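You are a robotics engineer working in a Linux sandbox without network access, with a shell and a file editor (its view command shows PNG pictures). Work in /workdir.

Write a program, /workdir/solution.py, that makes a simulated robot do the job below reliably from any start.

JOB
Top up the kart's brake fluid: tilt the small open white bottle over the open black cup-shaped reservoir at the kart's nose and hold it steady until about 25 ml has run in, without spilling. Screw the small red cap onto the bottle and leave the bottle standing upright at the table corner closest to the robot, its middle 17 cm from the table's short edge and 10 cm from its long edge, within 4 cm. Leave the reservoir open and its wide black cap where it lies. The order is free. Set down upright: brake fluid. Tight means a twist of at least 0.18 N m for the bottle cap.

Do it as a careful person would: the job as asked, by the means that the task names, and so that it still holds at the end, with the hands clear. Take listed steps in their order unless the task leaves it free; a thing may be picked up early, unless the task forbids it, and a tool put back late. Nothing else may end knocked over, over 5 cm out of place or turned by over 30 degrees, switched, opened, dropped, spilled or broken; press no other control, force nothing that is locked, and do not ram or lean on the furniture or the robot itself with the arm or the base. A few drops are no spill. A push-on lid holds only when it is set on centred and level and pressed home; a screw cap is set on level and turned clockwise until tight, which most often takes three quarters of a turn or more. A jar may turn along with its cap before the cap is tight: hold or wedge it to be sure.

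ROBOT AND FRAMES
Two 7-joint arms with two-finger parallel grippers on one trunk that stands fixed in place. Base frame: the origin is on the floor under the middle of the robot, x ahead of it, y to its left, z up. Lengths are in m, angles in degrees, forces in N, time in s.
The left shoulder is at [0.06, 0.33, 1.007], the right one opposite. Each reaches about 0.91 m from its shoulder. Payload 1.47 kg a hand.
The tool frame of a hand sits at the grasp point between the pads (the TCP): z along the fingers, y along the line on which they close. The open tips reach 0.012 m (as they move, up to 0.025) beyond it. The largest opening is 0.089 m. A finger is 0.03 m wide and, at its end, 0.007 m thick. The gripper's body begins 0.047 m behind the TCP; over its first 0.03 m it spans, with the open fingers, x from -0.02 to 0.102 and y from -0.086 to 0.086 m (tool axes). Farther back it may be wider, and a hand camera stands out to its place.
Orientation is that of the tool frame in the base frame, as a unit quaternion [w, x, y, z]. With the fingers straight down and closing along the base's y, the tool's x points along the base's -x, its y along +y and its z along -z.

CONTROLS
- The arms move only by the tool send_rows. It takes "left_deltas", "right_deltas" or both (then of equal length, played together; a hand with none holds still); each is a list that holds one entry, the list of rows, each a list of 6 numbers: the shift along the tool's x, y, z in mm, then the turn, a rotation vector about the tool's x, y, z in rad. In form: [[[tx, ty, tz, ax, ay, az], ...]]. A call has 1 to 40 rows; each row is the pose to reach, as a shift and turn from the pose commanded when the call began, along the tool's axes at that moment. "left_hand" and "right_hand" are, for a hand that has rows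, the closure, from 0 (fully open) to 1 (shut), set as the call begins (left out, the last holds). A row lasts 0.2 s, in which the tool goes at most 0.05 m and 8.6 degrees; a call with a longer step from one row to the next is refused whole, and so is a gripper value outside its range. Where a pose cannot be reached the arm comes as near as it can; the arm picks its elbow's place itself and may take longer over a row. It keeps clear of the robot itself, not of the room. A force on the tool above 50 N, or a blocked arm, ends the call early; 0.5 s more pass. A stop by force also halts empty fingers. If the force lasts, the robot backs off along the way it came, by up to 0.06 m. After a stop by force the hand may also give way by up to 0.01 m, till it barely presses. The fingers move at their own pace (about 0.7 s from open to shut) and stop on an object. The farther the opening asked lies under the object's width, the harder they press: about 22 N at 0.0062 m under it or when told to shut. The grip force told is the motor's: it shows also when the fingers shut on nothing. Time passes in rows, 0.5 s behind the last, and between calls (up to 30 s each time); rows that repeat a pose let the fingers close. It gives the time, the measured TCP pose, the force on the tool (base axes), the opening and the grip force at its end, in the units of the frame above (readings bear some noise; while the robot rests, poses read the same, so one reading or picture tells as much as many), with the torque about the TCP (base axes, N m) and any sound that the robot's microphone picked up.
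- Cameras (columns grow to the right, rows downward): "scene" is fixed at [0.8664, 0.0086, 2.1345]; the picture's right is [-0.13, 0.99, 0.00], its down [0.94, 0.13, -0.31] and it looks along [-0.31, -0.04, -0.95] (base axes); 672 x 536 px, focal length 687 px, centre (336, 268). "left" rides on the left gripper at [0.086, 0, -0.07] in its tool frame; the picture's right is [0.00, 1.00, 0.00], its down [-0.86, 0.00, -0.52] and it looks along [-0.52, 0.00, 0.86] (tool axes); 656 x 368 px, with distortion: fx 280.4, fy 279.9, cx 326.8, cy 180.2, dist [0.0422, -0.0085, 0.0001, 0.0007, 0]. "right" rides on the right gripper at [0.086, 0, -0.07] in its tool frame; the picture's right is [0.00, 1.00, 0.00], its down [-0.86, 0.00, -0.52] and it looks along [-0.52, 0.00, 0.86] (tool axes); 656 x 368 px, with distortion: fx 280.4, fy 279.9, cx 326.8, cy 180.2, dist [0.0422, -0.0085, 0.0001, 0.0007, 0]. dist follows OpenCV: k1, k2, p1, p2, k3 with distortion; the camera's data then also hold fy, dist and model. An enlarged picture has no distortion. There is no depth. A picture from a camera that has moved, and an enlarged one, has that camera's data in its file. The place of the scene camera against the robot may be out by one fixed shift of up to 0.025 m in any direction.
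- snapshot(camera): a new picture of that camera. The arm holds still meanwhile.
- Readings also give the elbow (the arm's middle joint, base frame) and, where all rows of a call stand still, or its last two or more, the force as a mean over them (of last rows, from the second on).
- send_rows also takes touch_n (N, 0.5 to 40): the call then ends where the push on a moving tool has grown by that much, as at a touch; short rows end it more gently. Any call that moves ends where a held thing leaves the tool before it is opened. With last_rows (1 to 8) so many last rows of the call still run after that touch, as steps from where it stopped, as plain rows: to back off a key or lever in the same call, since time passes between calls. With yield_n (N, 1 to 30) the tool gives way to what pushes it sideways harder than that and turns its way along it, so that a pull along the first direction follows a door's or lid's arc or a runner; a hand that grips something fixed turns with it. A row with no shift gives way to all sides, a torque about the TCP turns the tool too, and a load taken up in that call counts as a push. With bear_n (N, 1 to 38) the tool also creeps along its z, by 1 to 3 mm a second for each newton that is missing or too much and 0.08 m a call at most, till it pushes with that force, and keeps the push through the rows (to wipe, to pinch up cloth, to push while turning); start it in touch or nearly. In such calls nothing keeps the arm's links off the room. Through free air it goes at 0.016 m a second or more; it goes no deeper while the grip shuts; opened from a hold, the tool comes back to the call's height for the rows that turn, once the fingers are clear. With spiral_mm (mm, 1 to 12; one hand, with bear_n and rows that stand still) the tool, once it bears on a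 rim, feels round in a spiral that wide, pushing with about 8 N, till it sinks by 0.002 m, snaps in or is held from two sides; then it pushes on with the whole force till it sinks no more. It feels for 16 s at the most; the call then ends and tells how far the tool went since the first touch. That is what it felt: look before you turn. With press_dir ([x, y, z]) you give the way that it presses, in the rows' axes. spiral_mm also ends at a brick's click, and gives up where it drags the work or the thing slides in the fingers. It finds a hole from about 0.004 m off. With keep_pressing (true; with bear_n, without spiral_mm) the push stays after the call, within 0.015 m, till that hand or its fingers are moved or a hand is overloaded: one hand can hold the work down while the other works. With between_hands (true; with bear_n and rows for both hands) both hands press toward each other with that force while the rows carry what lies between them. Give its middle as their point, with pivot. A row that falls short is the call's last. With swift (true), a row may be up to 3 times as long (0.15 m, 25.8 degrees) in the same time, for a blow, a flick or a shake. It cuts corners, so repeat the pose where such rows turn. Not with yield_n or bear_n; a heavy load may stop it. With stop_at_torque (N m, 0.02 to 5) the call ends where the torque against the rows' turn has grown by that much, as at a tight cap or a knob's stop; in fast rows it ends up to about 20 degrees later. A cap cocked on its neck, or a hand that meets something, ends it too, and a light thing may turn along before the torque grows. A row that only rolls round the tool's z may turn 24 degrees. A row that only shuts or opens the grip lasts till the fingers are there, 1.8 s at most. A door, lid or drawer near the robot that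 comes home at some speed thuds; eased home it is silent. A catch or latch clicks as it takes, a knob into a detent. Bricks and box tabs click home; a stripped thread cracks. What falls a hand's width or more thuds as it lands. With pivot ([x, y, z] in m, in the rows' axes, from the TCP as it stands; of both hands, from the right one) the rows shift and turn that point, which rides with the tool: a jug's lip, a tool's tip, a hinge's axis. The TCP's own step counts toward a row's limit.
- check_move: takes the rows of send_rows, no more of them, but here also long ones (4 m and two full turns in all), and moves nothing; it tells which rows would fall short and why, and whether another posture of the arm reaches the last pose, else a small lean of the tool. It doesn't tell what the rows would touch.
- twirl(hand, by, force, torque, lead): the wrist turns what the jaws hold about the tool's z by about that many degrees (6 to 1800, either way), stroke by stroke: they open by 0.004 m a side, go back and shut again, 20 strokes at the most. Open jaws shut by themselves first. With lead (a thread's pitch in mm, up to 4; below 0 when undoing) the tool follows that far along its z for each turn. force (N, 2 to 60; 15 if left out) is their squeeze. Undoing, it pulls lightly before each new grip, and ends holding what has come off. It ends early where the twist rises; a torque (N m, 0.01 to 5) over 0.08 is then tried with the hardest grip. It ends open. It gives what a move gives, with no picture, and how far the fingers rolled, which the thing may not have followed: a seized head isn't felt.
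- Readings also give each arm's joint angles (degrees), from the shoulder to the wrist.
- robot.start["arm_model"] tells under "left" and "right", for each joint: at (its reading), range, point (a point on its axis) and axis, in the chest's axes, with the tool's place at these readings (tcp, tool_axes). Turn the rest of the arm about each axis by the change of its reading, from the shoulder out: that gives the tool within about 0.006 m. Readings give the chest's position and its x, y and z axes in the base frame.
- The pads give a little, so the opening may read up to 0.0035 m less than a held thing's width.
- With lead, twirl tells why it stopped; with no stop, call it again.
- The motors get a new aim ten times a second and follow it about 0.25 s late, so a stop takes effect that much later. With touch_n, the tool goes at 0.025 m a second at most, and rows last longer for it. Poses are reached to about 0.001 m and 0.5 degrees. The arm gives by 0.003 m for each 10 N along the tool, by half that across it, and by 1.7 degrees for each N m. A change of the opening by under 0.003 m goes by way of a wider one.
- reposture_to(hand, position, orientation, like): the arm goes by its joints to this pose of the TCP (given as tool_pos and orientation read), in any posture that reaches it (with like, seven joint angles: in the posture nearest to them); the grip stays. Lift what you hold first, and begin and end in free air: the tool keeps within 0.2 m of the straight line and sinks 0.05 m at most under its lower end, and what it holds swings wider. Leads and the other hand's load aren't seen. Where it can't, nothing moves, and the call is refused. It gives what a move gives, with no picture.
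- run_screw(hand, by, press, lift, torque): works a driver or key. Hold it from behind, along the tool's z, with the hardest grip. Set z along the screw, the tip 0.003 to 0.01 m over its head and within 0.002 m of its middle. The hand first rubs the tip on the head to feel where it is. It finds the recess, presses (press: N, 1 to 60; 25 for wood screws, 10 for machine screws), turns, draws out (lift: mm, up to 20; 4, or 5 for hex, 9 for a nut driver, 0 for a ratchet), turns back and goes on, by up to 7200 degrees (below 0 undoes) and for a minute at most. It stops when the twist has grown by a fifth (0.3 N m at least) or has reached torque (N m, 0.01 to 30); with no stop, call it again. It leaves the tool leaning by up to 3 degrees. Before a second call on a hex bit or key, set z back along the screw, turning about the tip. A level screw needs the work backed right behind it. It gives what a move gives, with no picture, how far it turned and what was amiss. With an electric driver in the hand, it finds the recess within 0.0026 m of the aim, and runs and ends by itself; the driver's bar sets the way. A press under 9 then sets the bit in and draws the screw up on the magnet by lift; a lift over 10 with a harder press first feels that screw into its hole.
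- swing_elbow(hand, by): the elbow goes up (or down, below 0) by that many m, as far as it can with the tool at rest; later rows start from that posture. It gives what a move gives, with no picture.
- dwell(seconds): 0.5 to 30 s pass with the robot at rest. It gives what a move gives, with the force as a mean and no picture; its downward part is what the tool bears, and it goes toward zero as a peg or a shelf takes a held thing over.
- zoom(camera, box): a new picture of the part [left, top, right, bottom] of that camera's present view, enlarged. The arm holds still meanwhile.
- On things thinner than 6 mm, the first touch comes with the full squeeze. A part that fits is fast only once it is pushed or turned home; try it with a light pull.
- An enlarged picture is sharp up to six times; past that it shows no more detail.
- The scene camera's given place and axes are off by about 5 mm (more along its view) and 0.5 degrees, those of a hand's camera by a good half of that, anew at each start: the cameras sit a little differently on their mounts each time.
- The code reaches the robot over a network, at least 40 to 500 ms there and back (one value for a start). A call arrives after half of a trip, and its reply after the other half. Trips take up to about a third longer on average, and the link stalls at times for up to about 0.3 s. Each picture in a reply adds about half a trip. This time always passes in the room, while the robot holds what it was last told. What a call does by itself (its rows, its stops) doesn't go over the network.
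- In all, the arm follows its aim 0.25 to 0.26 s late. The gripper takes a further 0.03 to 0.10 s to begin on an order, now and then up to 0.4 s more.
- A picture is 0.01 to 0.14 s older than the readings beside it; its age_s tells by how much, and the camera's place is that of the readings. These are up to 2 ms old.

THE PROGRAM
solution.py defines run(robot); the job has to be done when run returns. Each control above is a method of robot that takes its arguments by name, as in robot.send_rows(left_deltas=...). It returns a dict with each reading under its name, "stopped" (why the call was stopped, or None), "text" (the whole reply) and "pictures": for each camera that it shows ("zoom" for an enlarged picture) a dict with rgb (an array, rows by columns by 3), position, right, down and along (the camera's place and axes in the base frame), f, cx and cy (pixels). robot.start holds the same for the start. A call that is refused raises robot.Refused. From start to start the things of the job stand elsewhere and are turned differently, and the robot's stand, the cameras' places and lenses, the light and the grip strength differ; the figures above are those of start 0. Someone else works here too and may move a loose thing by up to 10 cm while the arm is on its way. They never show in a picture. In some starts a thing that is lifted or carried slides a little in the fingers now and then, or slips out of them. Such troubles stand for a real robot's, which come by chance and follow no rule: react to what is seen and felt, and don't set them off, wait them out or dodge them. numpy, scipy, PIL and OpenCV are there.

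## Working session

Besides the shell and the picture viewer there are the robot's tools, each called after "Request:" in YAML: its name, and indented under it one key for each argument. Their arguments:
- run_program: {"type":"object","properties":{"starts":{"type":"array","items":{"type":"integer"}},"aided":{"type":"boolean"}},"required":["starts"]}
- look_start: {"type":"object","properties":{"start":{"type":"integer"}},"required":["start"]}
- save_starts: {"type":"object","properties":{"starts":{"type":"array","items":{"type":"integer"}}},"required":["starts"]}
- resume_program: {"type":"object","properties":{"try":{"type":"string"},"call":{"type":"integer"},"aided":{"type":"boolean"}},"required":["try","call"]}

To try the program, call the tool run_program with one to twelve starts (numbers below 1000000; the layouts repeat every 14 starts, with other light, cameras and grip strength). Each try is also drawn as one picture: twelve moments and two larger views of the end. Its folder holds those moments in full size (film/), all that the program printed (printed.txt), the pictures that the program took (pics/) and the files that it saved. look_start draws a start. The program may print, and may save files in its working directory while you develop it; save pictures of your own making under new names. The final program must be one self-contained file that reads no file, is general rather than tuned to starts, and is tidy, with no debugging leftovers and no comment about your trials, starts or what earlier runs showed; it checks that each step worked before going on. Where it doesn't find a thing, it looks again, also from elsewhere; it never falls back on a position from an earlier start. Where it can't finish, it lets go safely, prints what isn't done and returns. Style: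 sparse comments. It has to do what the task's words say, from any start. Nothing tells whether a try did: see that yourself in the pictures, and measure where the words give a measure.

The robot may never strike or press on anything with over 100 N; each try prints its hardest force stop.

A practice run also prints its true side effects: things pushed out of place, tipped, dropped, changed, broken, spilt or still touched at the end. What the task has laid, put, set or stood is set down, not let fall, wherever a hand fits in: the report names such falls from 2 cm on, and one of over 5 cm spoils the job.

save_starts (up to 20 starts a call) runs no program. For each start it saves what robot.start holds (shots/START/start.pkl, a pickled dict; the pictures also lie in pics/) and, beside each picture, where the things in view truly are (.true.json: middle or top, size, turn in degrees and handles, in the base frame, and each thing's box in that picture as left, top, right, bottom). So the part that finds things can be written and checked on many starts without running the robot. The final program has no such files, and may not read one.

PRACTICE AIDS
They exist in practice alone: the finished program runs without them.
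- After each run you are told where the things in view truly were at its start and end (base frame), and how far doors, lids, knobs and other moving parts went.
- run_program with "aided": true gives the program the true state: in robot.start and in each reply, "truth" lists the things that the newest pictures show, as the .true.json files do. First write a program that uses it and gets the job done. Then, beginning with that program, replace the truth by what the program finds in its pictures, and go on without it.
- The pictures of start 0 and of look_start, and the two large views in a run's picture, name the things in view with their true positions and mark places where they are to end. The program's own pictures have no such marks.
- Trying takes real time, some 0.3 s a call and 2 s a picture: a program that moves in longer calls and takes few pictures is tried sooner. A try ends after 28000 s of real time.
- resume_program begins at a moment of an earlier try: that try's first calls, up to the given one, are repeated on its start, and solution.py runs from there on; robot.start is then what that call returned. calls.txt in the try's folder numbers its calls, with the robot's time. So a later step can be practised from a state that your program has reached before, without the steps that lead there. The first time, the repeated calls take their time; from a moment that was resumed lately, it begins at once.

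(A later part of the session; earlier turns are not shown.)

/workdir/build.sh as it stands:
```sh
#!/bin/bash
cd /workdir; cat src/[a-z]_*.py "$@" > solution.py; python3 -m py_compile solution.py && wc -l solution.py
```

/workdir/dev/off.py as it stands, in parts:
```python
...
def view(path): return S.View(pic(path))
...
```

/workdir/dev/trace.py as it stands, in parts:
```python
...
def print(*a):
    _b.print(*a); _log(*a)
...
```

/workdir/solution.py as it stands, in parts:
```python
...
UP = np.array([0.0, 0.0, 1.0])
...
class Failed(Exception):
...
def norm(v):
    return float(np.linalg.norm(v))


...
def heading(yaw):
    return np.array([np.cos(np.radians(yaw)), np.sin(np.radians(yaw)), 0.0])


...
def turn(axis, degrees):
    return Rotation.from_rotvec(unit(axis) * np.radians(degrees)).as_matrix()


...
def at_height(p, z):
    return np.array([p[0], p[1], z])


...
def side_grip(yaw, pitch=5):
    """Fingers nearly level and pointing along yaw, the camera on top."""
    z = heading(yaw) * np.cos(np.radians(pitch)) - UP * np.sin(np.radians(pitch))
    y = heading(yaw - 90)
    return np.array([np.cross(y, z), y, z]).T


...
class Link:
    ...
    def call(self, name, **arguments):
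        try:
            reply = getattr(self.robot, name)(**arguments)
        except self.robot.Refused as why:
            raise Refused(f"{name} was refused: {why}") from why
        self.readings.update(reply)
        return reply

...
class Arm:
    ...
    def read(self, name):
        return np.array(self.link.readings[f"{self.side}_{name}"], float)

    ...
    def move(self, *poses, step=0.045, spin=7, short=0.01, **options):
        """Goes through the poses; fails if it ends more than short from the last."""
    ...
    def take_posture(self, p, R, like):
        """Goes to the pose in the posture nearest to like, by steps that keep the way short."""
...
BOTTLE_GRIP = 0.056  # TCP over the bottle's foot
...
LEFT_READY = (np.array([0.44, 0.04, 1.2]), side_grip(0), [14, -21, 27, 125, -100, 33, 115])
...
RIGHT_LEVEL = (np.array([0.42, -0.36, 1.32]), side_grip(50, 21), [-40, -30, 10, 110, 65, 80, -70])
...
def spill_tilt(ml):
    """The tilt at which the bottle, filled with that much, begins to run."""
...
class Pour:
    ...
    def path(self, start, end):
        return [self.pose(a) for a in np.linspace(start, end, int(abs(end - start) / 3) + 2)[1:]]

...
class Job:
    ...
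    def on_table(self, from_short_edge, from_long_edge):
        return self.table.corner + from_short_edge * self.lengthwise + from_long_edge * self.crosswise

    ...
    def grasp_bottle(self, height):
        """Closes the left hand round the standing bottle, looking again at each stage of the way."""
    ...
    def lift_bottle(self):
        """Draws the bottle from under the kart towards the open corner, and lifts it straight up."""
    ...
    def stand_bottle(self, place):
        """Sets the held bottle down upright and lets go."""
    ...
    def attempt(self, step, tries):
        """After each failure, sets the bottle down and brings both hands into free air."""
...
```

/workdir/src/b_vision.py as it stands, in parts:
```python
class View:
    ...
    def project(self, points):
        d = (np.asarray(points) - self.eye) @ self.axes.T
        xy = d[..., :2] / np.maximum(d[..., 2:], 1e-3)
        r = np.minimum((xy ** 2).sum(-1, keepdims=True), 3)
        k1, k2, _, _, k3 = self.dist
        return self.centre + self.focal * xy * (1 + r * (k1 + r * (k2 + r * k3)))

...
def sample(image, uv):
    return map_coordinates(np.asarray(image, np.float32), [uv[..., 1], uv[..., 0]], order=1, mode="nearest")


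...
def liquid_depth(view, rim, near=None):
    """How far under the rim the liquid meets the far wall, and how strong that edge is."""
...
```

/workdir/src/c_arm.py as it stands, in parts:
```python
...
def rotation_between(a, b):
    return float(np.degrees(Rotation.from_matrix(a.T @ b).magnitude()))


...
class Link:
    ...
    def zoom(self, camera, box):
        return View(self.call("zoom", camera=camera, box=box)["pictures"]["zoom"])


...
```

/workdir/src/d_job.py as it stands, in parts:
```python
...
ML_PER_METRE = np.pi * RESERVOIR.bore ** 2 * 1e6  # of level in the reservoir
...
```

Request:
run_program:
  starts: [2100,2101,2102,2103,2104,2105]

```text
start 2100: the program ran to its end; ended at 503 s after 81 calls; force stops 0; side effects: none; picture: runs/027_start2100/film.png
truly, at the start (base frame, m): brake fluid bottle middle [0.556, -0.091, 0.98], turned 40.0 degrees; brake fluid reservoir middle [0.63, 0.226, 1.152], turned -45.0 degrees; build table front strip top [0.651, -0.297, 0.92], turned -45.0 degrees; bottle cap middle [0.53, 0.092, 0.929], turned -45.0 degrees; near front hub middle [0.708, -0.152, 1.09], turned to -0.0 degrees (shut 0.0, open 360.0)
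truly, at the end (base frame, m): brake fluid bottle middle [0.468, -0.124, 0.98], turned 28.0 degrees; brake fluid reservoir middle [0.63, 0.226, 1.152], turned -45.0 degrees; build table front strip top [0.651, -0.297, 0.92], turned -45.0 degrees; bottle cap middle [0.53, 0.092, 0.929], turned -45.0 degrees; near front hub middle [0.708, -0.152, 1.09], turned to -0.0 degrees (shut 0.0, open 360.0); near tie rod middle [0.701, 0.021, 1.074], turned to -0.0 degrees (shut -20.0, open 20.0); near front spindle middle [0.726, -0.086, 1.076], turned to -0.0 degrees (shut -27.0, open 27.0); brake pedal middle [0.787, 0.069, 1.12], turned to -0.0 degrees (shut 0.0, open 14.0)
truly, parts that move: near front hub turns from 0 (shut) to 360 (open) degrees: -0 at the start, -0 to -0 on the way, -0 at the end; near tie rod turns from -20 (shut) to 20 (open) degrees: -0 at the start, -0 to -0 on the way, -0 at the end; near front spindle turns from -27 (shut) to 27 (open) degrees: -0 at the start, -0 to -0 on the way, -0 at the end; brake pedal turns from 0 (shut) to 14 (open) degrees: -0 at the start, -0 to -0 on the way, -0 at the end; throttle pedal turns from 0 (shut) to 14 (open) degrees: -0 at the start, -0 to -0 on the way, -0 at the end; far tie rod turns from -20 (shut) to 20 (open) degrees: -0 at the start, -0 to -0 on the way, -0 at the end
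WEIGH [1.63  1.417] lost 21.7 g; level says 27.3 ml

start 2101: the program ran to its end; ended at 474 s after 82 calls; force stops 0; side effects: none; picture: runs/027_start2101/film.png
truly, at the start (base frame, m): brake fluid bottle middle [0.601, -0.116, 0.98], turned 147.0 degrees; brake fluid reservoir middle [0.63, 0.155, 1.152], turned -45.0 degrees; build table front strip top [0.651, -0.368, 0.92], turned -45.0 degrees; near front hub middle [0.708, -0.222, 1.09], turned to -0.0 degrees (shut 0.0, open 360.0)
truly, at the end (base frame, m): brake fluid bottle middle [0.481, -0.203, 0.98], turned 134.0 degrees; brake fluid reservoir middle [0.63, 0.155, 1.152], turned -45.0 degrees; build table front strip top [0.651, -0.368, 0.92], turned -45.0 degrees; bottle cap middle [0.53, 0.021, 0.929], turned -45.0 degrees; near tie rod middle [0.701, -0.05, 1.074], turned to -0.0 degrees (shut -20.0, open 20.0); near front hub middle [0.708, -0.222, 1.09], turned to -0.0 degrees (shut 0.0, open 360.0); near front spindle middle [0.726, -0.157, 1.076], turned to -0.0 degrees (shut -27.0, open 27.0); brake pedal middle [0.787, -0.002, 1.12], turned to -0.0 degrees (shut 0.0, open 14.0)
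truly, parts that move: near front hub turns from 0 (shut) to 360 (open) degrees: -0 at the start, -0 to -0 on the way, -0 at the end; near front spindle turns from -27 (shut) to 27 (open) degrees: -0 at the start, -0 to -0 on the way, -0 at the end; near tie rod turns from -20 (shut) to 20 (open) degrees: -0 at the start, -0 to -0 on the way, -0 at the end; brake pedal turns from 0 (shut) to 14 (open) degrees: -0 at the start, -0 to -0 on the way, -0 at the end; throttle pedal turns from 0 (shut) to 14 (open) degrees: -0 at the start, -0 to -0 on the way, -0 at the end; far tie rod turns from -20 (shut) to 20 (open) degrees: -0 at the start, -0 to -0 on the way, -0 at the end
WEIGH [1.635 1.403] lost 23.6 g; level says 26.1 ml

start 2102: the program ran to its end; ended at 486 s after 90 calls; force stops 0; side effects: none; picture: runs/027_start2102/film.png
truly, at the start (base frame, m): brake fluid bottle middle [0.543, -0.141, 0.98], turned -16.0 degrees; brake fluid reservoir middle [0.595, 0.12, 1.152], turned -45.0 degrees; build table front strip top [0.615, -0.403, 0.92], turned -45.0 degrees; near front hub middle [0.673, -0.258, 1.09], turned to -0.0 degrees (shut 0.0, open 360.0); near front spindle middle [0.691, -0.192, 1.076], turned to -0.0 degrees (shut -27.0, open 27.0); near tie rod middle [0.665, -0.086, 1.074], turned to -0.0 degrees (shut -20.0, open 20.0)
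truly, at the end (base frame, m): brake fluid bottle middle [0.427, -0.221, 0.98], turned -32.0 degrees; brake fluid reservoir middle [0.595, 0.12, 1.152], turned -45.0 degrees; build table front strip top [0.615, -0.403, 0.92], turned -45.0 degrees; bottle cap middle [0.495, -0.014, 0.929], turned -45.0 degrees; near tie rod middle [0.665, -0.086, 1.074], turned to -0.0 degrees (shut -20.0, open 20.0); near front hub middle [0.673, -0.258, 1.09], turned to -0.0 degrees (shut 0.0, open 360.0); near front spindle middle [0.691, -0.192, 1.076], turned to -0.0 degrees (shut -27.0, open 27.0); brake pedal middle [0.751, -0.037, 1.12], turned to -0.0 degrees (shut 0.0, open 14.0)
truly, parts that move: near front hub turns from 0 (shut) to 360 (open) degrees: -0 at the start, -0 to -0 on the way, -0 at the end; near front spindle turns from -27 (shut) to 27 (open) degrees: -0 at the start, -0 to -0 on the way, -0 at the end; near tie rod turns from -20 (shut) to 20 (open) degrees: -0 at the start, -0 to -0 on the way, -0 at the end; brake pedal turns from 0 (shut) to 14 (open) degrees: -0 at the start, -0 to -0 on the way, -0 at the end; throttle pedal turns from 0 (shut) to 14 (open) degrees: -0 at the start, -0 to -0 on the way, -0 at the end; far tie rod turns from -20 (shut) to 20 (open) degrees: -0 at the start, -0 to -0 on the way, -0 at the end
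WEIGH [1.627 1.413] lost 21.7 g; level says 25.7 ml

start 2103: the program ran to its end; ended at 504 s after 94 calls; force stops 0; side effects: none; picture: runs/027_start2103/film.png
truly, at the start (base frame, m): brake fluid bottle middle [0.56, -0.12, 0.98], turned -113.0 degrees; brake fluid reservoir middle [0.595, 0.12, 1.152], turned -45.0 degrees; build table front strip top [0.615, -0.403, 0.92], turned -45.0 degrees; near front hub middle [0.673, -0.258, 1.09], turned to -0.0 degrees (shut 0.0, open 360.0); near front spindle middle [0.691, -0.192, 1.076], turned to -0.0 degrees (shut -27.0, open 27.0); near tie rod middle [0.665, -0.086, 1.074], turned to -0.0 degrees (shut -20.0, open 20.0)
truly, at the end (base frame, m): brake fluid bottle middle [0.435, -0.227, 0.98], turned -134.0 degrees; brake fluid reservoir middle [0.595, 0.12, 1.152], turned -45.0 degrees; build table front strip top [0.615, -0.403, 0.92], turned -45.0 degrees; bottle cap middle [0.495, -0.014, 0.929], turned -45.0 degrees; near tie rod middle [0.665, -0.086, 1.074], turned to -0.0 degrees (shut -20.0, open 20.0); near front hub middle [0.673, -0.258, 1.09], turned to -0.0 degrees (shut 0.0, open 360.0); near front spindle middle [0.691, -0.192, 1.076], turned to -0.0 degrees (shut -27.0, open 27.0); brake pedal middle [0.751, -0.037, 1.12], turned to -0.0 degrees (shut 0.0, open 14.0)
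truly, parts that move: near front hub turns from 0 (shut) to 360 (open) degrees: -0 at the start, -0 to -0 on the way, -0 at the end; near front spindle turns from -27 (shut) to 27 (open) degrees: -0 at the start, -0 to -0 on the way, -0 at the end; near tie rod turns from -20 (shut) to 20 (open) degrees: -0 at the start, -0 to -0 on the way, -0 at the end; brake pedal turns from 0 (shut) to 14 (open) degrees: -0 at the start, -0 to -0 on the way, -0 at the end; throttle pedal turns from 0 (shut) to 14 (open) degrees: -0 at the start, -0 to -0 on the way, -0 at the end; far tie rod turns from -20 (shut) to 20 (open) degrees: -0 at the start, -0 to -0 on the way, -0 at the end
top_up: the left arm was stopped: stopped in row 8 (left hand): the held thing left the tool; the commanded pose is now the measured one
WEIGH [1.612 1.452] lost 16.3 g; level says 22.0 ml

start 2104: the program ran to its end; ended at 475 s after 89 calls; force stops 0; side effects: none; picture: runs/027_start2104/film.png
truly, at the start (base frame, m): brake fluid bottle middle [0.571, -0.197, 0.98], turned -75.0 degrees; brake fluid reservoir middle [0.595, 0.12, 1.152], turned -45.0 degrees; build table front strip top [0.615, -0.403, 0.92], turned -45.0 degrees; near front hub middle [0.673, -0.258, 1.09], turned to -0.0 degrees (shut 0.0, open 360.0); near front spindle middle [0.691, -0.192, 1.076], turned to -0.0 degrees (shut -27.0, open 27.0); near tie rod middle [0.665, -0.086, 1.074], turned to -0.0 degrees (shut -20.0, open 20.0)
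truly, at the end (base frame, m): brake fluid bottle middle [0.442, -0.231, 0.98], turned -84.0 degrees; brake fluid reservoir middle [0.595, 0.12, 1.152], turned -45.0 degrees; build table front strip top [0.615, -0.403, 0.92], turned -45.0 degrees; bottle cap middle [0.495, -0.014, 0.929], turned -45.0 degrees; near tie rod middle [0.665, -0.086, 1.074], turned to -0.0 degrees (shut -20.0, open 20.0); near front hub middle [0.673, -0.258, 1.09], turned to -0.0 degrees (shut 0.0, open 360.0); near front spindle middle [0.691, -0.192, 1.076], turned to -0.0 degrees (shut -27.0, open 27.0); brake pedal middle [0.751, -0.037, 1.12], turned to -0.0 degrees (shut 0.0, open 14.0)
truly, parts that move: near front hub turns from 0 (shut) to 360 (open) degrees: -0 at the start, -0 to -0 on the way, -0 at the end; near front spindle turns from -27 (shut) to 27 (open) degrees: -0 at the start, -0 to -0 on the way, -0 at the end; near tie rod turns from -20 (shut) to 20 (open) degrees: -0 at the start, -0 to -0 on the way, -0 at the end; brake pedal turns from 0 (shut) to 14 (open) degrees: -0 at the start, -0 to -0 on the way, -0 at the end; throttle pedal turns from 0 (shut) to 14 (open) degrees: -0 at the start, -0 to -0 on the way, -0 at the end; far tie rod turns from -20 (shut) to 20 (open) degrees: -0 at the start, -0 to -0 on the way, -0 at the end
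WEIGH [1.613 1.42 ] lost 19.7 g; level says 25.7 ml

start 2105: the program ran to its end; ended at 464 s after 88 calls; force stops 0; side effects: none; picture: runs/027_start2105/film.png
truly, at the start (base frame, m): brake fluid bottle middle [0.429, -0.1, 0.98], turned -26.0 degrees; brake fluid reservoir middle [0.63, 0.155, 1.152], turned -45.0 degrees; build table front strip top [0.651, -0.368, 0.92], turned -45.0 degrees; near front hub middle [0.708, -0.222, 1.09], turned to -0.0 degrees (shut 0.0, open 360.0)
truly, at the end (base frame, m): brake fluid bottle middle [0.469, -0.194, 0.98], turned -27.0 degrees; brake fluid reservoir middle [0.63, 0.155, 1.152], turned -45.0 degrees; build table front strip top [0.651, -0.368, 0.92], turned -45.0 degrees; bottle cap middle [0.53, 0.021, 0.929], turned -45.0 degrees; near tie rod middle [0.701, -0.05, 1.074], turned to -0.0 degrees (shut -20.0, open 20.0); near front hub middle [0.708, -0.222, 1.09], turned to -0.0 degrees (shut 0.0, open 360.0); near front spindle middle [0.726, -0.157, 1.076], turned to -0.0 degrees (shut -27.0, open 27.0)
truly, parts that move: near front hub turns from 0 (shut) to 360 (open) degrees: -0 at the start, -0 to -0 on the way, -0 at the end; near front spindle turns from -27 (shut) to 27 (open) degrees: -0 at the start, -0 to -0 on the way, -0 at the end; near tie rod turns from -20 (shut) to 20 (open) degrees: -0 at the start, -0 to -0 on the way, -0 at the end; brake pedal turns from 0 (shut) to 14 (open) degrees: -0 at the start, -0 to -0 on the way, -0 at the end; throttle pedal turns from 0 (shut) to 14 (open) degrees: -0 at the start, -0 to -0 on the way, -0 at the end; far tie rod turns from -20 (shut) to 20 (open) degrees: -0 at the start, -0 to -0 on the way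, -0 at the end
WEIGH [1.64  1.407] lost 23.8 g; level says 26.3 ml
```

```bash
cd /workdir && for s in 2100 2101 2102 2103 2104 2105; do echo == $s; grep -h "weigh" runs/027_start$s/trace.txt | cut -c1-160; grep -h "watch_reservoir ->" runs/027_start$s/trace.txt | cut -c1-170; grep -h "POURED" runs/027_start$s/trace.txt | sed -e 's/.*POURED \([-0-9.]*\) tilt \([0-9.]*\).*/\1@\2/' | tr '\n' ' '; echo; done; grep -n -B8 -A8 "held thing left" runs/027_start2103/trace.txt | cut -c1-200 | head -40
```

```text
== 2100
     weigh [1.63, 1.64, 1.63, 1.62, 1.61, 1.65] [0.4409 0.0412 1.2025]
     weigh [1.46, 1.41, 1.45, 1.42, 1.39, 1.37] [0.4401 0.0414 1.2011]
     watch_reservoir -> [273, 143, 393, 219] rim [0.63   0.2289 1.1763] err [-0.012  -0.0056  0.    ] goal [ 0.4709 -0.1239  0.92  ] depth 0.0268 edge 0.86 (0.3s)
0.2@0.4 0.2@74.1 0.5@76.2 -2.1@77.3 0.2@78.3 6.0@79.3 12.8@80.5 17.2@80.9 20.6@81.2 23.4@81.6 27.3@3.0 
== 2101
     weigh [1.6, 1.63, 1.63, 1.62, 1.67, 1.66] [0.4411 0.0383 1.1998]
     weigh [1.41, 1.41, 1.36, 1.43, 1.37, 1.44] [0.4405 0.0416 1.1978]
     watch_reservoir -> [264, 153, 384, 229] rim [0.6296 0.1483 1.1885] err [0.0112 0.011  0.    ] goal [ 0.4756 -0.1995  0.92  ] depth 0.0267 edge 0.88 (0.3s)
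0.2@0.3 0.9@75.4 0.9@76.5 -0.7@77.7 3.0@78.6 9.6@80.1 15.8@80.9 18.3@80.8 20.2@80.9 22.2@80.9 26.1@0.5 
== 2102
     weigh [1.64, 1.65, 1.64, 1.64, 1.57, 1.62] [0.4384 0.04   1.1996]
     weigh [1.42, 1.4, 1.47, 1.45, 1.34, 1.4] [0.4395 0.0375 1.2013]
     watch_reservoir -> [258, 151, 378, 227] rim [0.5892 0.1208 1.1809] err [0.0089 0.0021 0.    ] goal [ 0.4301 -0.2236  0.92  ] depth 0.0268 edge 0.71 (0.3s)
-0.0@3.6 -0.0@72.1 -0.0@73.5 -0.0@74.5 0.2@75.8 -0.0@76.9 1.4@78.2 3.7@79.5 10.5@80.7 14.4@80.6 17.6@81.3 21.1@81.7 25.7@3.3 
== 2103
     weigh [1.6, 1.64, 1.62, 1.61, 1.6, 1.6] [0.4432 0.0387 1.1964]
     weigh [1.47, 1.44, 1.45, 1.43, 1.49, 1.43] [0.4392 0.0393 1.1987]
     watch_reservoir -> [274, 136, 394, 212] rim [0.5966 0.1236 1.1796] err [-0.0125 -0.0103  0.    ] goal [ 0.4354 -0.2272  0.92  ] depth 0.0267 edge 0.70 (0.3s)
-0.0@0.8 -0.0@76.9 1.6@78.5 0.5@79.1 7.8@80.8 13.7@81.5 16.0@81.5 21.1@81.9 22.0@0.4 
== 2104
     weigh [1.6, 1.65, 1.56, 1.62, 1.63, 1.62] [0.4409 0.0424 1.1992]
     weigh [1.42, 1.44, 1.43, 1.38, 1.43, 1.42] [0.4393 0.0368 1.2031]
     watch_reservoir -> [274, 156, 394, 232] rim [0.5974 0.119  1.1816] err [-0.0015  0.0142  0.    ] goal [ 0.4404 -0.2317  0.92  ] depth 0.0269 edge 0.78 (0.3s)
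0.5@0.4 0.5@72.9 0.2@74.1 0.5@75.5 0.5@76.3 1.4@77.6 2.3@79.1 8.2@79.9 13.3@80.7 16.5@81.1 18.8@81.1 21.5@81.6 25.7@0.1 
== 2105
     weigh [1.63, 1.67, 1.62, 1.64, 1.66, 1.62] [0.4426 0.04   1.2018]
     weigh [1.39, 1.43, 1.38, 1.41, 1.43, 1.4] [0.4381 0.041  1.1983]
     watch_reservoir -> [258, 144, 378, 220] rim [0.6272 0.1574 1.1797] err [ 0.0051 -0.0138  0.    ] goal [ 0.4629 -0.1919  0.92  ] depth 0.0265 edge 0.78 (0.3s)
-0.0@0.4 -0.0@73.6 -0.2@74.9 -0.2@75.9 -0.0@77.4 -1.1@78.4 3.7@79.6 10.1@80.8 14.2@80.7 16.7@81.2 19.7@81.9 22.2@81.7 26.3@0.3 
22-17 t34.8 see_bottle snap left
23-     find_bottle -> foot [ 0.5612 -0.1202  0.9197] axis [-0.0002 -0.0004] q0.89  (0.3s)
24-18 t37.3 grasp_bottle send L [0.5607, -0.1195, 0.9736] q[16, 26, 38, 118, -140, 59, 142] F[-0.3, -0.5, -0.3] T[0.04, -0.01, 0.01] op0.0587/27.7
25-19 t37.3 check_bottle snap left
26-     check_bottle -> [ 0.5611 -0.1197  1.0403] held [-0.053  -0.0002  0.0059] [ 0.9954  0.0005 -0.0959] q0.92 (0.1s)
27-20 t40.0 lift_bottle send L [0.4993, -0.172, 0.9985] q[23, 25, 42, 116, -130, 64, 136] F[0.0, -0.2, -1.3] T[-0.01, 0.01, -0.01] op0.0587/27.9
28-21 t40.0 check_bottle snap left
29-     check_bottle -> [ 0.5    -0.1724  1.0652] held [-0.053  -0.0001  0.0061] [ 0.9954  0.0012 -0.096 ] q0.86 (0.1s)
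30:22 t42.8 lift_bottle send L [0.4901, -0.1401, 1.2067] q[14, 0, 43, 110, -104, 44, 114] F[-1.5, 0.1, 2.1] T[0.05, 0.16, 0.02] op0.0005/20.3 STOP[stopped in row 8 (left hand): the held thing left the
31:top_up: the left arm was stopped: stopped in row 8 (left hand): the held thing left the tool; the commanded pose is now the measured one
32-23 t44.1 clear_right send R [0.4204, -0.3605, 1.3193] q[-37, -32, -5, 115, 66, 94, -84] F[0.3, 0.4, -1.0] T[-0.03, 0.01, -0.02] op0.058/0.0
33-24 t45.1 clear_right send R [0.4204, -0.3605, 1.3205] q[-37, -32, -5, 115, 66, 94, -84] F[-0.3, 0.5, 1.0] T[-0.02, 0.01, -0.01] op0.058/0.1
34-25 t48.5 clear_left send L [0.4406, 0.2999, 1.2576] q[13, -56, 4, 148, -81, 38, 88] F[0.8, 0.0, 0.8] T[0.01, 0.01, 0.01] op0.0005/20.1
35-26 t49.5 top_up repo R [0.4204, -0.3605, 1.3204] q[-37, -32, -5, 115, 66, 94, -84] F[-0.6, 0.1, -0.5] T[-0.01, 0.03, 0.0] op0.058/0.0
36-27 t49.5 seek snap scene
37-     find_bottle -> foot [ 0.4917 -0.1921  0.9219] axis [-0. -0.] q0.85  (1.5s)
38-28 t52.8 grasp_bottle repo L [0.4392, 0.0386, 1.1999] q[17, -34, 30, 137, -86, 39, 111] F[0.9, 0.2, -0.3] T[0.02, -0.07, 0.05] op0.0005/20.0
39-29 t55.7 grasp_bottle send L [0.3765, -0.1308, 1.0854] q[20, -12, 45, 134, -118, 42, 140] F[-0.4, 0.8, 0.7] T[0.01, -0.02, 0.02] op0.0888/0.0
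```

```bash
cd /workdir && cat > dev/calib.py <<'EOF'

# ---- development only: calibrate the dose against the practice report's spilt ml ----
def _weigh(job, n=8):
    job.left.move(LEFT_READY[:2])
    w = np.mean([-job.link.call("dwell", seconds=30)["left_mean force"][2] for _ in range(n)])
    return round(float(w) / 9.81e-3, 1)
def run(robot):
    job = Job(robot)
    job.attempt(job.survey, 3)
    first = _FIRST(job)
    out = []
    if first:
        job.attempt(job.top_up, 4)
    job.right.take_posture(*RIGHT_LEVEL)
    job.grasp_bottle(BOTTLE_GRIP); job.lift_bottle()
    out.append(_weigh(job))
    spot = job.on_table(0.08, 0.2) + UP * 0.16
    yaw = 0
    R0 = side_grip(yaw)
    job.left.move((at_height(spot, 1.15), R0))
    for a in (40, 70, 80, 90, 100, 110, 120, 130, 140, 150):
        try:
            job.left.move((at_height(spot, 1.15), turn(heading(yaw), a) @ R0), spin=4)
        except Failed as why:
            print(a, why); break
        if a >= 80: job.link.call("dwell", seconds=6)
    job.link.call("dwell", seconds=20)
    for a in (100, 50, 0):
        job.left.move((at_height(spot, 1.15), turn(heading(yaw), a) @ R0))
    out.append(_weigh(job))
    job.stand_bottle(job.goal)
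    print("CALIB grams before/after emptying", out, f"level says {job.poured:.1f} ml")
_FIRST = lambda job: job.rim[1] < 0.14
EOF
./build.sh dev/trace.py dev/calib.py; python3 - <<'EOF'
import sys; sys.path.insert(0,'/workdir')
import solution as s
for ml in range(80,170,10): print(ml, round(s.spill_tilt(ml),1))
EOF
```

```text
1168 solution.py
80 85.7
90 84.1
100 82.6
110 81.0
120 79.5
130 78.0
140 76.5
150 74.9
160 73.2
```

Request:
run_program:
  starts: [0,1,2,4,6]

```text
start 0: the program ran to its end; ended at 656 s after 71 calls; force stops 0; side effects: spilled 149 ml or g; something was spilt; picture: runs/028_start0/film.png
truly, at the start (base frame, m): brake fluid bottle middle [0.556, -0.091, 0.98], turned 40.0 degrees; brake fluid reservoir middle [0.63, 0.226, 1.152], turned -45.0 degrees; build table front strip top [0.651, -0.297, 0.92], turned -45.0 degrees; bottle cap middle [0.53, 0.092, 0.929], turned -45.0 degrees; near tie rod middle [0.701, 0.021, 1.074], turned to -0.0 degrees (shut -20.0, open 20.0); near front hub middle [0.708, -0.152, 1.09], turned to -0.0 degrees (shut 0.0, open 360.0)
truly, at the end (base frame, m): brake fluid bottle middle [0.473, -0.121, 0.98], turned 27.0 degrees; brake fluid reservoir middle [0.63, 0.226, 1.152], turned -45.0 degrees; build table front strip top [0.651, -0.297, 0.92], turned -45.0 degrees; bottle cap middle [0.53, 0.092, 0.929], turned -45.0 degrees; near tie rod middle [0.701, 0.021, 1.074], turned to -0.0 degrees (shut -20.0, open 20.0); near front hub middle [0.708, -0.152, 1.09], turned to -0.0 degrees (shut 0.0, open 360.0); near front spindle middle [0.726, -0.086, 1.076], turned to -0.0 degrees (shut -27.0, open 27.0); brake pedal middle [0.787, 0.069, 1.12], turned to -0.0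 degrees (shut 0.0, open 14.0)
truly, parts that move: near tie rod turns from -20 (shut) to 20 (open) degrees: -0 at the start, -0 to -0 on the way, -0 at the end; near front hub turns from 0 (shut) to 360 (open) degrees: -0 at the start, -0 to -0 on the way, -0 at the end; brake pedal turns from 0 (shut) to 14 (open) degrees: -0 at the start, -0 to -0 on the way, -0 at the end; near front spindle turns from -27 (shut) to 27 (open) degrees: -0 at the start, -0 to -0 on the way, -0 at the end
CALIB grams before/after emptying [167.2, 28.0] level says 0.0 ml

start 1: the program ran to its end; ended at 651 s after 69 calls; force stops 0; side effects: spilled 149 ml or g; something was spilt; picture: runs/028_start1/film.png
truly, at the start (base frame, m): brake fluid bottle middle [0.601, -0.116, 0.98], turned 147.0 degrees; brake fluid reservoir middle [0.63, 0.155, 1.152], turned -45.0 degrees; build table front strip top [0.651, -0.368, 0.92], turned -45.0 degrees; near front hub middle [0.708, -0.222, 1.09], turned to -0.0 degrees (shut 0.0, open 360.0)
truly, at the end (base frame, m): brake fluid bottle middle [0.479, -0.161, 0.98], turned 134.0 degrees; brake fluid reservoir middle [0.63, 0.155, 1.152], turned -45.0 degrees; build table front strip top [0.651, -0.368, 0.92], turned -45.0 degrees; bottle cap middle [0.53, 0.021, 0.929], turned -45.0 degrees; near tie rod middle [0.701, -0.05, 1.074], turned to -0.0 degrees (shut -20.0, open 20.0); near front hub middle [0.708, -0.222, 1.09], turned to -0.0 degrees (shut 0.0, open 360.0); near front spindle middle [0.726, -0.157, 1.076], turned to -0.0 degrees (shut -27.0, open 27.0); brake pedal middle [0.787, -0.002, 1.12], turned to -0.0 degrees (shut 0.0, open 14.0)
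truly, parts that move: near front hub turns from 0 (shut) to 360 (open) degrees: -0 at the start, -0 to -0 on the way, -0 at the end; near front spindle turns from -27 (shut) to 27 (open) degrees: -0 at the start, -0 to -0 on the way, -0 at the end; near tie rod turns from -20 (shut) to 20 (open) degrees: -0 at the start, -0 to -0 on the way, -0 at the end; brake pedal turns from 0 (shut) to 14 (open) degrees: -0 at the start, -0 to -0 on the way, -0 at the end
CALIB grams before/after emptying [167.2, 31.0] level says 0.0 ml

start 2: the program ran to its end; ended at 728 s after 136 calls; force stops 0; side effects: spilled 124 ml or g; something was spilt; picture: runs/028_start2/film.png
truly, at the start (base frame, m): brake fluid bottle middle [0.543, -0.141, 0.98], turned -16.0 degrees; brake fluid reservoir middle [0.595, 0.12, 1.152], turned -45.0 degrees; build table front strip top [0.615, -0.403, 0.92], turned -45.0 degrees; near front hub middle [0.673, -0.258, 1.09], turned to -0.0 degrees (shut 0.0, open 360.0); near front spindle middle [0.691, -0.192, 1.076], turned to -0.0 degrees (shut -27.0, open 27.0); near tie rod middle [0.665, -0.086, 1.074], turned to -0.0 degrees (shut -20.0, open 20.0)
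truly, at the end (base frame, m): brake fluid bottle middle [0.442, -0.227, 0.98], turned -29.0 degrees; brake fluid reservoir middle [0.595, 0.12, 1.152], turned -45.0 degrees; build table front strip top [0.615, -0.403, 0.92], turned -45.0 degrees; bottle cap middle [0.495, -0.014, 0.929], turned -45.0 degrees; near tie rod middle [0.665, -0.086, 1.074], turned to -0.0 degrees (shut -20.0, open 20.0); near front hub middle [0.673, -0.258, 1.09], turned to -0.0 degrees (shut 0.0, open 360.0); near front spindle middle [0.691, -0.192, 1.076], turned to -0.0 degrees (shut -27.0, open 27.0); brake pedal middle [0.751, -0.037, 1.12], turned to -0.0 degrees (shut 0.0, open 14.0)
truly, parts that move: near front hub turns from 0 (shut) to 360 (open) degrees: -0 at the start, -0 to -0 on the way, -0 at the end; near front spindle turns from -27 (shut) to 27 (open) degrees: -0 at the start, -0 to -0 on the way, -0 at the end; near tie rod turns from -20 (shut) to 20 (open) degrees: -0 at the start, -0 to -0 on the way, -0 at the end; brake pedal turns from 0 (shut) to 14 (open) degrees: -0 at the start, -0 to -0 on the way, -0 at the end; throttle pedal turns from 0 (shut) to 14 (open) degrees: -0 at the start, -0 to -0 on the way, -0 at the end; far tie rod turns from -20 (shut) to 20 (open) degrees: -0 at the start, -0 to -0 on the way, -0 at the end
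CALIB grams before/after emptying [141.7, 28.2] level says 26.1 ml

start 4: the program ran to its end; ended at 760 s after 140 calls; force stops 0; side effects: spilled 125 ml or g; something was spilt; picture: runs/028_start4/film.png
truly, at the start (base frame, m): brake fluid bottle middle [0.571, -0.197, 0.98], turned -75.0 degrees; brake fluid reservoir middle [0.595, 0.12, 1.152], turned -45.0 degrees; build table front strip top [0.615, -0.403, 0.92], turned -45.0 degrees
truly, at the end (base frame, m): brake fluid bottle middle [0.441, -0.232, 0.98], turned -83.0 degrees; brake fluid reservoir middle [0.595, 0.12, 1.152], turned -45.0 degrees; build table front strip top [0.615, -0.403, 0.92], turned -45.0 degrees; bottle cap middle [0.495, -0.014, 0.929], turned -45.0 degrees; near tie rod middle [0.665, -0.085, 1.074], turned to -0.0 degrees (shut -20.0, open 20.0); near front hub middle [0.673, -0.257, 1.09], turned to -0.0 degrees (shut 0.0, open 360.0); near front spindle middle [0.691, -0.192, 1.076], turned to -0.0 degrees (shut -27.0, open 27.0); brake pedal middle [0.751, -0.037, 1.12], turned to -0.0 degrees (shut 0.0, open 14.0)
truly, parts that move: near front hub turns from 0 (shut) to 360 (open) degrees: -0 at the start, -0 to -0 on the way, -0 at the end; near front spindle turns from -27 (shut) to 27 (open) degrees: -0 at the start, -0 to -0 on the way, -0 at the end; near tie rod turns from -20 (shut) to 20 (open) degrees: -0 at the start, -0 to -0 on the way, -0 at the end; brake pedal turns from 0 (shut) to 14 (open) degrees: -0 at the start, -0 to -0 on the way, -0 at the end; throttle pedal turns from 0 (shut) to 14 (open) degrees: -0 at the start, -0 to -0 on the way, -0 at the end; far tie rod turns from -20 (shut) to 20 (open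) degrees: -0 at the start, -0 to -0 on the way, -0 at the end
CALIB grams before/after emptying [146.5, 28.3] level says 24.3 ml

start 6: the program ran to its end; ended at 767 s after 141 calls; force stops 0; side effects: spilled 125 ml or g; something was spilt; picture: runs/028_start6/film.png
truly, at the start (base frame, m): brake fluid bottle middle [0.545, -0.117, 0.98], turned 78.0 degrees; brake fluid reservoir middle [0.665, 0.12, 1.152], turned -45.0 degrees; build table front strip top [0.686, -0.403, 0.92], turned -45.0 degrees; near front hub middle [0.744, -0.258, 1.09], turned to -0.0 degrees (shut 0.0, open 360.0)
truly, at the end (base frame, m): brake fluid bottle middle [0.504, -0.224, 0.98], turned 70.0 degrees; brake fluid reservoir middle [0.665, 0.12, 1.152], turned -45.0 degrees; build table front strip top [0.686, -0.403, 0.92], turned -45.0 degrees; bottle cap middle [0.566, -0.014, 0.929], turned -45.0 degrees; near tie rod middle [0.736, -0.086, 1.074], turned to -0.0 degrees (shut -20.0, open 20.0); near front hub middle [0.744, -0.258, 1.09], turned to -0.0 degrees (shut 0.0, open 360.0); near front spindle middle [0.761, -0.192, 1.076], turned to -0.0 degrees (shut -27.0, open 27.0); brake pedal middle [0.822, -0.037, 1.12], turned to -0.0 degrees (shut 0.0, open 14.0)
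truly, parts that move: near front hub turns from 0 (shut) to 360 (open) degrees: -0 at the start, -0 to -0 on the way, -0 at the end; near front spindle turns from -27 (shut) to 27 (open) degrees: -0 at the start, -0 to -0 on the way, -0 at the end; near tie rod turns from -20 (shut) to 20 (open) degrees: -0 at the start, -0 to -0 on the way, -0 at the end; brake pedal turns from 0 (shut) to 14 (open) degrees: -0 at the start, -0 to -0 on the way, -0 at the end; throttle pedal turns from 0 (shut) to 14 (open) degrees: -0 at the start, -0 to -0 on the way, -0 at the end; far tie rod turns from -20 (shut) to 20 (open) degrees: -0 at the start, -0 to -0 on the way, -0 at the end
CALIB grams before/after emptying [144.0, 29.1] level says 23.8 ml
```

```bash
cd /workdir && ./build.sh && (python3 -m pyflakes solution.py; python3 -m pycodestyle --max-line-length=120 solution.py) 2>&1 | head; awk 'length>120{print FILENAME":"FNR": "length": "$0}' src/*.py; python3 - <<'EOF'
import ast,re
src=open('/workdir/solution.py').read()
t=ast.parse(src)
names=set()
for n in ast.walk(t):
    if isinstance(n,(ast.FunctionDef,ast.ClassDef)): names.add(n.name)
    if isinstance(n,ast.Name) and isinstance(n.ctx,ast.Store) and n.id.isupper(): names.add(n.id)
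    if isinstance(n,ast.Attribute) and isinstance(n.ctx,ast.Store): names.add(n.attr)
print([n for n in sorted(names) if len(re.findall(r'\b'+n+r'\b',src))<2])
L=src.split('\n')
for i,l in enumerate(L):
    if re.match(r'(def|class) ',l) and (L[i-1]!='' or L[i-2]!='' or L[i-3]==''): print('spacing',i+1,l)
EOF
```

```text
1080 solution.py
python3.13: No module named pyflakes
python3.13: No module named pycodestyle
src/b_vision.py:121: 121: def fit(view, image, shape, foot, axis=UP, slack=(0.02, 0.02, 0.005), lean=0.001, reach=0.004, signed=True, hidden=None):
src/b_vision.py:137: 122:             seen &= sample(cv2.dilate(hidden.astype(np.uint8), np.ones((int(span) + 3,) * 2)), view.project(points)) < 0.5
src/c_arm.py:50: 122:     lengths = [max(norm(b[0] - a[0]) / step, rotation_between(a[1], b[1]) / spin, 1e-6) for a, b in zip(poses, poses[1:])]
src/c_arm.py:121: 124:             rows = [np.r_[(path[k][0] - p0) @ R0 * 1000, Rotation.from_matrix(R0.T @ path[k][1]).as_rotvec()] for k in part]
src/d_job.py:134: 122:         self.lengthwise, self.crosswise = sorted(self.table.edges, key=lambda edge: edge @ (self.rim - self.table.corner))
src/d_job.py:269: 121:         depth, edge = liquid_depth(self.link.zoom("right", box), self.rim, self.first_depth - self.poured / ML_PER_METRE)
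[]
```

```bash
cd /workdir && python3 - <<'EOF'
import re
def sub(f, a, b):
    s=open(f).read(); assert s.count(a)==1,(f,a); open(f,'w').write(s.replace(a,b))
sub('src/b_vision.py','def fit(view, image, shape, foot, axis=UP, slack=(0.02, 0.02, 0.005), lean=0.001, reach=0.004, signed=True, hidden=None):',
 'def fit(view, image, shape, foot, axis=UP, slack=(0.02, 0.02, 0.005), lean=0.001, reach=0.004, signed=True,\n        hidden=None):')
sub('src/b_vision.py','''            seen &= sample(cv2.dilate(hidden.astype(np.uint8), np.ones((int(span) + 3,) * 2)), view.project(points)) < 0.5
''','''            covered = cv2.dilate(hidden.astype(np.uint8), np.ones((int(span) + 3,) * 2))
            seen &= sample(covered, view.project(points)) < 0.5
''')
sub('src/c_arm.py','''    lengths = [max(norm(b[0] - a[0]) / step, rotation_between(a[1], b[1]) / spin, 1e-6) for a, b in zip(poses, poses[1:])]
''','''    lengths = [max(norm(q - p) / step, rotation_between(R, Q) / spin, 1e-6) for (p, R), (q, Q) in zip(poses, poses[1:])]
''')
sub('src/c_arm.py','''            rows = [np.r_[(path[k][0] - p0) @ R0 * 1000, Rotation.from_matrix(R0.T @ path[k][1]).as_rotvec()] for k in part]
''','''            rows = [np.r_[(p - p0) @ R0 * 1000, Rotation.from_matrix(R0.T @ R).as_rotvec()]
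                    for p, R in path[part[0]:part[-1] + 1]]
''')
sub('src/d_job.py','''        self.lengthwise, self.crosswise = sorted(self.table.edges, key=lambda edge: edge @ (self.rim - self.table.corner))
''','''        to_nose = self.rim - self.table.corner
        self.lengthwise, self.crosswise = sorted(self.table.edges, key=lambda edge: edge @ to_nose)
''')
sub('src/d_job.py','''        depth, edge = liquid_depth(self.link.zoom("right", box), self.rim, self.first_depth - self.poured / ML_PER_METRE)
''','''        last = self.first_depth - self.poured / ML_PER_METRE
        depth, edge = liquid_depth(self.link.zoom("right", box), self.rim, last)
''')
EOF
./build.sh; awk 'length>120{print FILENAME":"FNR": "length}' solution.py
cat runs/02[0-6]_*/printed.txt runs/01[89]_*/printed.txt | grep -o "Done: [0-9]*" | sort | uniq -c
for d in $(grep -l "Done: 2[23] ml" runs/02[0-6]_*/printed.txt | xargs -n1 dirname); do echo -n "$(basename $d): "; grep -h "POURED" $d/trace.txt | sed -e 's/.*POURED \([-0-9.]*\) tilt \([0-9.]*\).*/\1@\2/' | tail -7 | tr '\n' ' '; echo; done
```

```text
1085 solution.py
      2 Done: 22
      5 Done: 23
      8 Done: 24
     38 Done: 25
     23 Done: 26
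      8 Done: 27
020_start1004: -0.5@77.3 -0.7@78.4 6.0@79.7 11.7@80.2 16.5@81.1 21.5@81.2 23.1@2.5 
024_start2001: -0.0@76.9 2.1@77.9 5.7@79.6 11.2@80.3 16.9@81.4 21.1@80.9 22.4@0.7 
024_start2014: -1.1@77.2 0.9@78.7 8.2@80.0 13.7@80.5 17.4@81.0 21.8@80.8 23.1@0.7 
025_start3: 1.1@78.3 2.5@79.4 8.5@80.6 14.9@81.5 17.9@81.6 21.1@81.6 22.9@1.4 
025_start5: 0.5@77.5 0.5@78.8 6.4@79.9 12.4@81.1 16.9@81.5 20.6@81.6 22.4@0.4 
026_start10: -0.7@78.4 5.0@79.7 9.2@80.2 15.1@81.8 18.8@81.4 22.0@81.4 22.7@0.1 
```

Request:
run_program:
  starts: [3000,3001,3002,3003]

```text
start 3000: the program ran to its end; ended at 195 s after 135 calls; force stops 0; side effects: none; picture: runs/029_start3000/film.png
truly, at the start (base frame, m): brake fluid bottle middle [0.571, -0.197, 0.98], turned -75.0 degrees; brake fluid reservoir middle [0.595, 0.12, 1.152], turned -45.0 degrees; build table front strip top [0.615, -0.403, 0.92], turned -45.0 degrees; near front hub middle [0.673, -0.258, 1.09], turned to -0.0 degrees (shut 0.0, open 360.0); near front spindle middle [0.691, -0.192, 1.076], turned to -0.0 degrees (shut -27.0, open 27.0); near tie rod middle [0.665, -0.086, 1.074], turned to -0.0 degrees (shut -20.0, open 20.0)
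truly, at the end (base frame, m): brake fluid bottle middle [0.435, -0.228, 0.98], turned -83.0 degrees; brake fluid reservoir middle [0.595, 0.12, 1.152], turned -45.0 degrees; build table front strip top [0.615, -0.403, 0.92], turned -45.0 degrees; bottle cap middle [0.435, -0.228, 1.034], turned -179.0 degrees; near front hub middle [0.673, -0.258, 1.09], turned to -0.0 degrees (shut 0.0, open 360.0); near front spindle middle [0.691, -0.192, 1.076], turned to -0.0 degrees (shut -27.0, open 27.0); near tie rod middle [0.665, -0.086, 1.074], turned to -0.0 degrees (shut -20.0, open 20.0); brake pedal middle [0.751, -0.037, 1.12], turned to -0.0 degrees (shut 0.0, open 14.0)
truly, parts that move: near front hub turns from 0 (shut) to 360 (open) degrees: -0 at the start, -0 to -0 on the way, -0 at the end; near front spindle turns from -27 (shut) to 27 (open) degrees: -0 at the start, -0 to -0 on the way, -0 at the end; near tie rod turns from -20 (shut) to 20 (open) degrees: -0 at the start, -0 to -0 on the way, -0 at the end; brake pedal turns from 0 (shut) to 14 (open) degrees: -0 at the start, -0 to -0 on the way, -0 at the end; throttle pedal turns from 0 (shut) to 14 (open) degrees: -0 at the start, -0 to -0 on the way, -0 at the end; far tie rod turns from -20 (shut) to 20 (open) degrees: -0 at the start, -0 to -0 on the way, -0 at the end
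Done: 25 ml have run in.

start 3001: the program ran to its end; ended at 249 s after 183 calls; force stops 0; side effects: none; picture: runs/029_start3001/film.png
truly, at the start (base frame, m): brake fluid bottle middle [0.429, -0.1, 0.98], turned -26.0 degrees; brake fluid reservoir middle [0.63, 0.155, 1.152], turned -45.0 degrees; build table front strip top [0.651, -0.368, 0.92], turned -45.0 degrees; near front hub middle [0.708, -0.222, 1.09], turned to -0.0 degrees (shut 0.0, open 360.0); bottle cap middle [0.53, 0.021, 0.929], turned -45.0 degrees
truly, at the end (base frame, m): brake fluid bottle middle [0.464, -0.193, 0.98], turned -30.0 degrees; brake fluid reservoir middle [0.63, 0.155, 1.152], turned -45.0 degrees; build table front strip top [0.651, -0.368, 0.92], turned -45.0 degrees; bottle cap middle [0.464, -0.193, 1.034], turned -173.0 degrees; near front hub middle [0.708, -0.222, 1.09], turned to -0.0 degrees (shut 0.0, open 360.0); near tie rod middle [0.701, -0.05, 1.074], turned to -0.0 degrees (shut -20.0, open 20.0); near front spindle middle [0.726, -0.157, 1.076], turned to -0.0 degrees (shut -27.0, open 27.0); brake pedal middle [0.787, -0.002, 1.12], turned to -0.0 degrees (shut 0.0, open 14.0)
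truly, parts that move: near front hub turns from 0 (shut) to 360 (open) degrees: -0 at the start, -0 to -0 on the way, -0 at the end; near front spindle turns from -27 (shut) to 27 (open) degrees: -0 at the start, -0 to -0 on the way, -0 at the end; brake pedal turns from 0 (shut) to 14 (open) degrees: -0 at the start, -0 to -0 on the way, -0 at the end; near tie rod turns from -20 (shut) to 20 (open) degrees: -0 at the start, -0 to -0 on the way, -0 at the end; throttle pedal turns from 0 (shut) to 14 (open) degrees: -0 at the start, -0 to -0 on the way, -0 at the end; far tie rod turns from -20 (shut) to 20 (open) degrees: -0 at the start, -0 to -0 on the way, -0 at the end
top_up: the bottle has slid down in the fingers
top_up: the bottle has slid down in the fingers
Done: 26 ml have run in.

start 3002: the program ran to its end; ended at 203 s after 137 calls; force stops 0; side effects: none; picture: runs/029_start3002/film.png
truly, at the start (base frame, m): brake fluid bottle middle [0.545, -0.117, 0.98], turned 78.0 degrees; brake fluid reservoir middle [0.665, 0.12, 1.152], turned -45.0 degrees; build table front strip top [0.686, -0.403, 0.92], turned -45.0 degrees; near front hub middle [0.744, -0.258, 1.09], turned to -0.0 degrees (shut 0.0, open 360.0)
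truly, at the end (base frame, m): brake fluid bottle middle [0.503, -0.228, 0.98], turned 70.0 degrees; brake fluid reservoir middle [0.665, 0.12, 1.152], turned -45.0 degrees; build table front strip top [0.686, -0.403, 0.92], turned -45.0 degrees; bottle cap middle [0.503, -0.228, 1.034], turned -163.0 degrees; near front hub middle [0.744, -0.258, 1.09], turned to -0.0 degrees (shut 0.0, open 360.0); near tie rod middle [0.736, -0.086, 1.074], turned to -0.0 degrees (shut -20.0, open 20.0); near front spindle middle [0.761, -0.192, 1.076], turned to -0.0 degrees (shut -27.0, open 27.0); brake pedal middle [0.822, -0.037, 1.12], turned to -0.0 degrees (shut 0.0, open 14.0)
truly, parts that move: near front hub turns from 0 (shut) to 360 (open) degrees: -0 at the start, -0 to -0 on the way, -0 at the end; near front spindle turns from -27 (shut) to 27 (open) degrees: -0 at the start, -0 to -0 on the way, -0 at the end; near tie rod turns from -20 (shut) to 20 (open) degrees: -0 at the start, -0 to -0 on the way, -0 at the end; brake pedal turns from 0 (shut) to 14 (open) degrees: -0 at the start, -0 to -0 on the way, -0 at the end; throttle pedal turns from 0 (shut) to 14 (open) degrees: -0 at the start, -0 to -0 on the way, -0 at the end; far tie rod turns from -20 (shut) to 20 (open) degrees: -0 at the start, -0 to -0 on the way, -0 at the end
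Done: 25 ml have run in.

start 3003: the program ran to its end; ended at 183 s after 131 calls; force stops 0; side effects: none; picture: runs/029_start3003/film.png
truly, at the start (base frame, m): brake fluid bottle middle [0.614, -0.112, 0.98], turned 114.0 degrees; brake fluid reservoir middle [0.665, 0.12, 1.152], turned -45.0 degrees; build table front strip top [0.686, -0.403, 0.92], turned -45.0 degrees; near front hub middle [0.744, -0.258, 1.09], turned to -0.0 degrees (shut 0.0, open 360.0)
truly, at the end (base frame, m): brake fluid bottle middle [0.509, -0.228, 0.98], turned 101.0 degrees; brake fluid reservoir middle [0.665, 0.12, 1.152], turned -45.0 degrees; build table front strip top [0.686, -0.403, 0.92], turned -45.0 degrees; bottle cap middle [0.509, -0.228, 1.034], turned -163.0 degrees; near front hub middle [0.744, -0.258, 1.09], turned to -0.0 degrees (shut 0.0, open 360.0); near tie rod middle [0.736, -0.086, 1.074], turned to -0.0 degrees (shut -20.0, open 20.0); near front spindle middle [0.761, -0.192, 1.076], turned to -0.0 degrees (shut -27.0, open 27.0); brake pedal middle [0.822, -0.037, 1.12], turned to -0.0 degrees (shut 0.0, open 14.0)
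truly, parts that move: near front hub turns from 0 (shut) to 360 (open) degrees: -0 at the start, -0 to -0 on the way, -0 at the end; near front spindle turns from -27 (shut) to 27 (open) degrees: -0 at the start, -0 to -0 on the way, -0 at the end; near tie rod turns from -20 (shut) to 20 (open) degrees: -0 at the start, -0 to -0 on the way, -0 at the end; brake pedal turns from 0 (shut) to 14 (open) degrees: -0 at the start, -0 to -0 on the way, -0 at the end; throttle pedal turns from 0 (shut) to 14 (open) degrees: -0 at the start, -0 to -0 on the way, -0 at the end; far tie rod turns from -20 (shut) to 20 (open) degrees: -0 at the start, -0 to -0 on the way, -0 at the end
Done: 25 ml have run in.
```

```bash
cd /workdir && cp solution.py dev/clean_v1.py && cat > dev/fake_fail.py <<'EOF'

# ---- development only: a step that can never succeed ----
_survey = Job.survey
def _s(self):
    _survey(self)
    x, y = self.rim[:2]
    mode = "cap" if y > 0.19 else "seat" if x > 0.685 else "liquid" if x > 0.648 else "bottle" if y < 0.102 else "tight"
    print("fault:", mode)
    g = globals()
    if mode == "cap": g["find_cap"] = lambda *a, **k: None
    if mode == "bottle": g["find_bottle"] = lambda *a, **k: None
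    if mode == "liquid": g["liquid_depth"] = lambda *a, **k: (0.02, 0.0)
    if mode == "seat": g["fit_cap"] = lambda *a, **k: None
    if mode == "tight":
        def never(self): raise Failed("the cap is not home on the neck")
        Job.check_cap = never
_s.__name__ = "survey"
Job.survey = _s
_attempt = Job.attempt
Job.attempt = lambda self, step, tries: _attempt(self, step, min(tries, 3))
EOF
./build.sh dev/trace.py dev/fake_fail.py
```

```text
1160 solution.py
```

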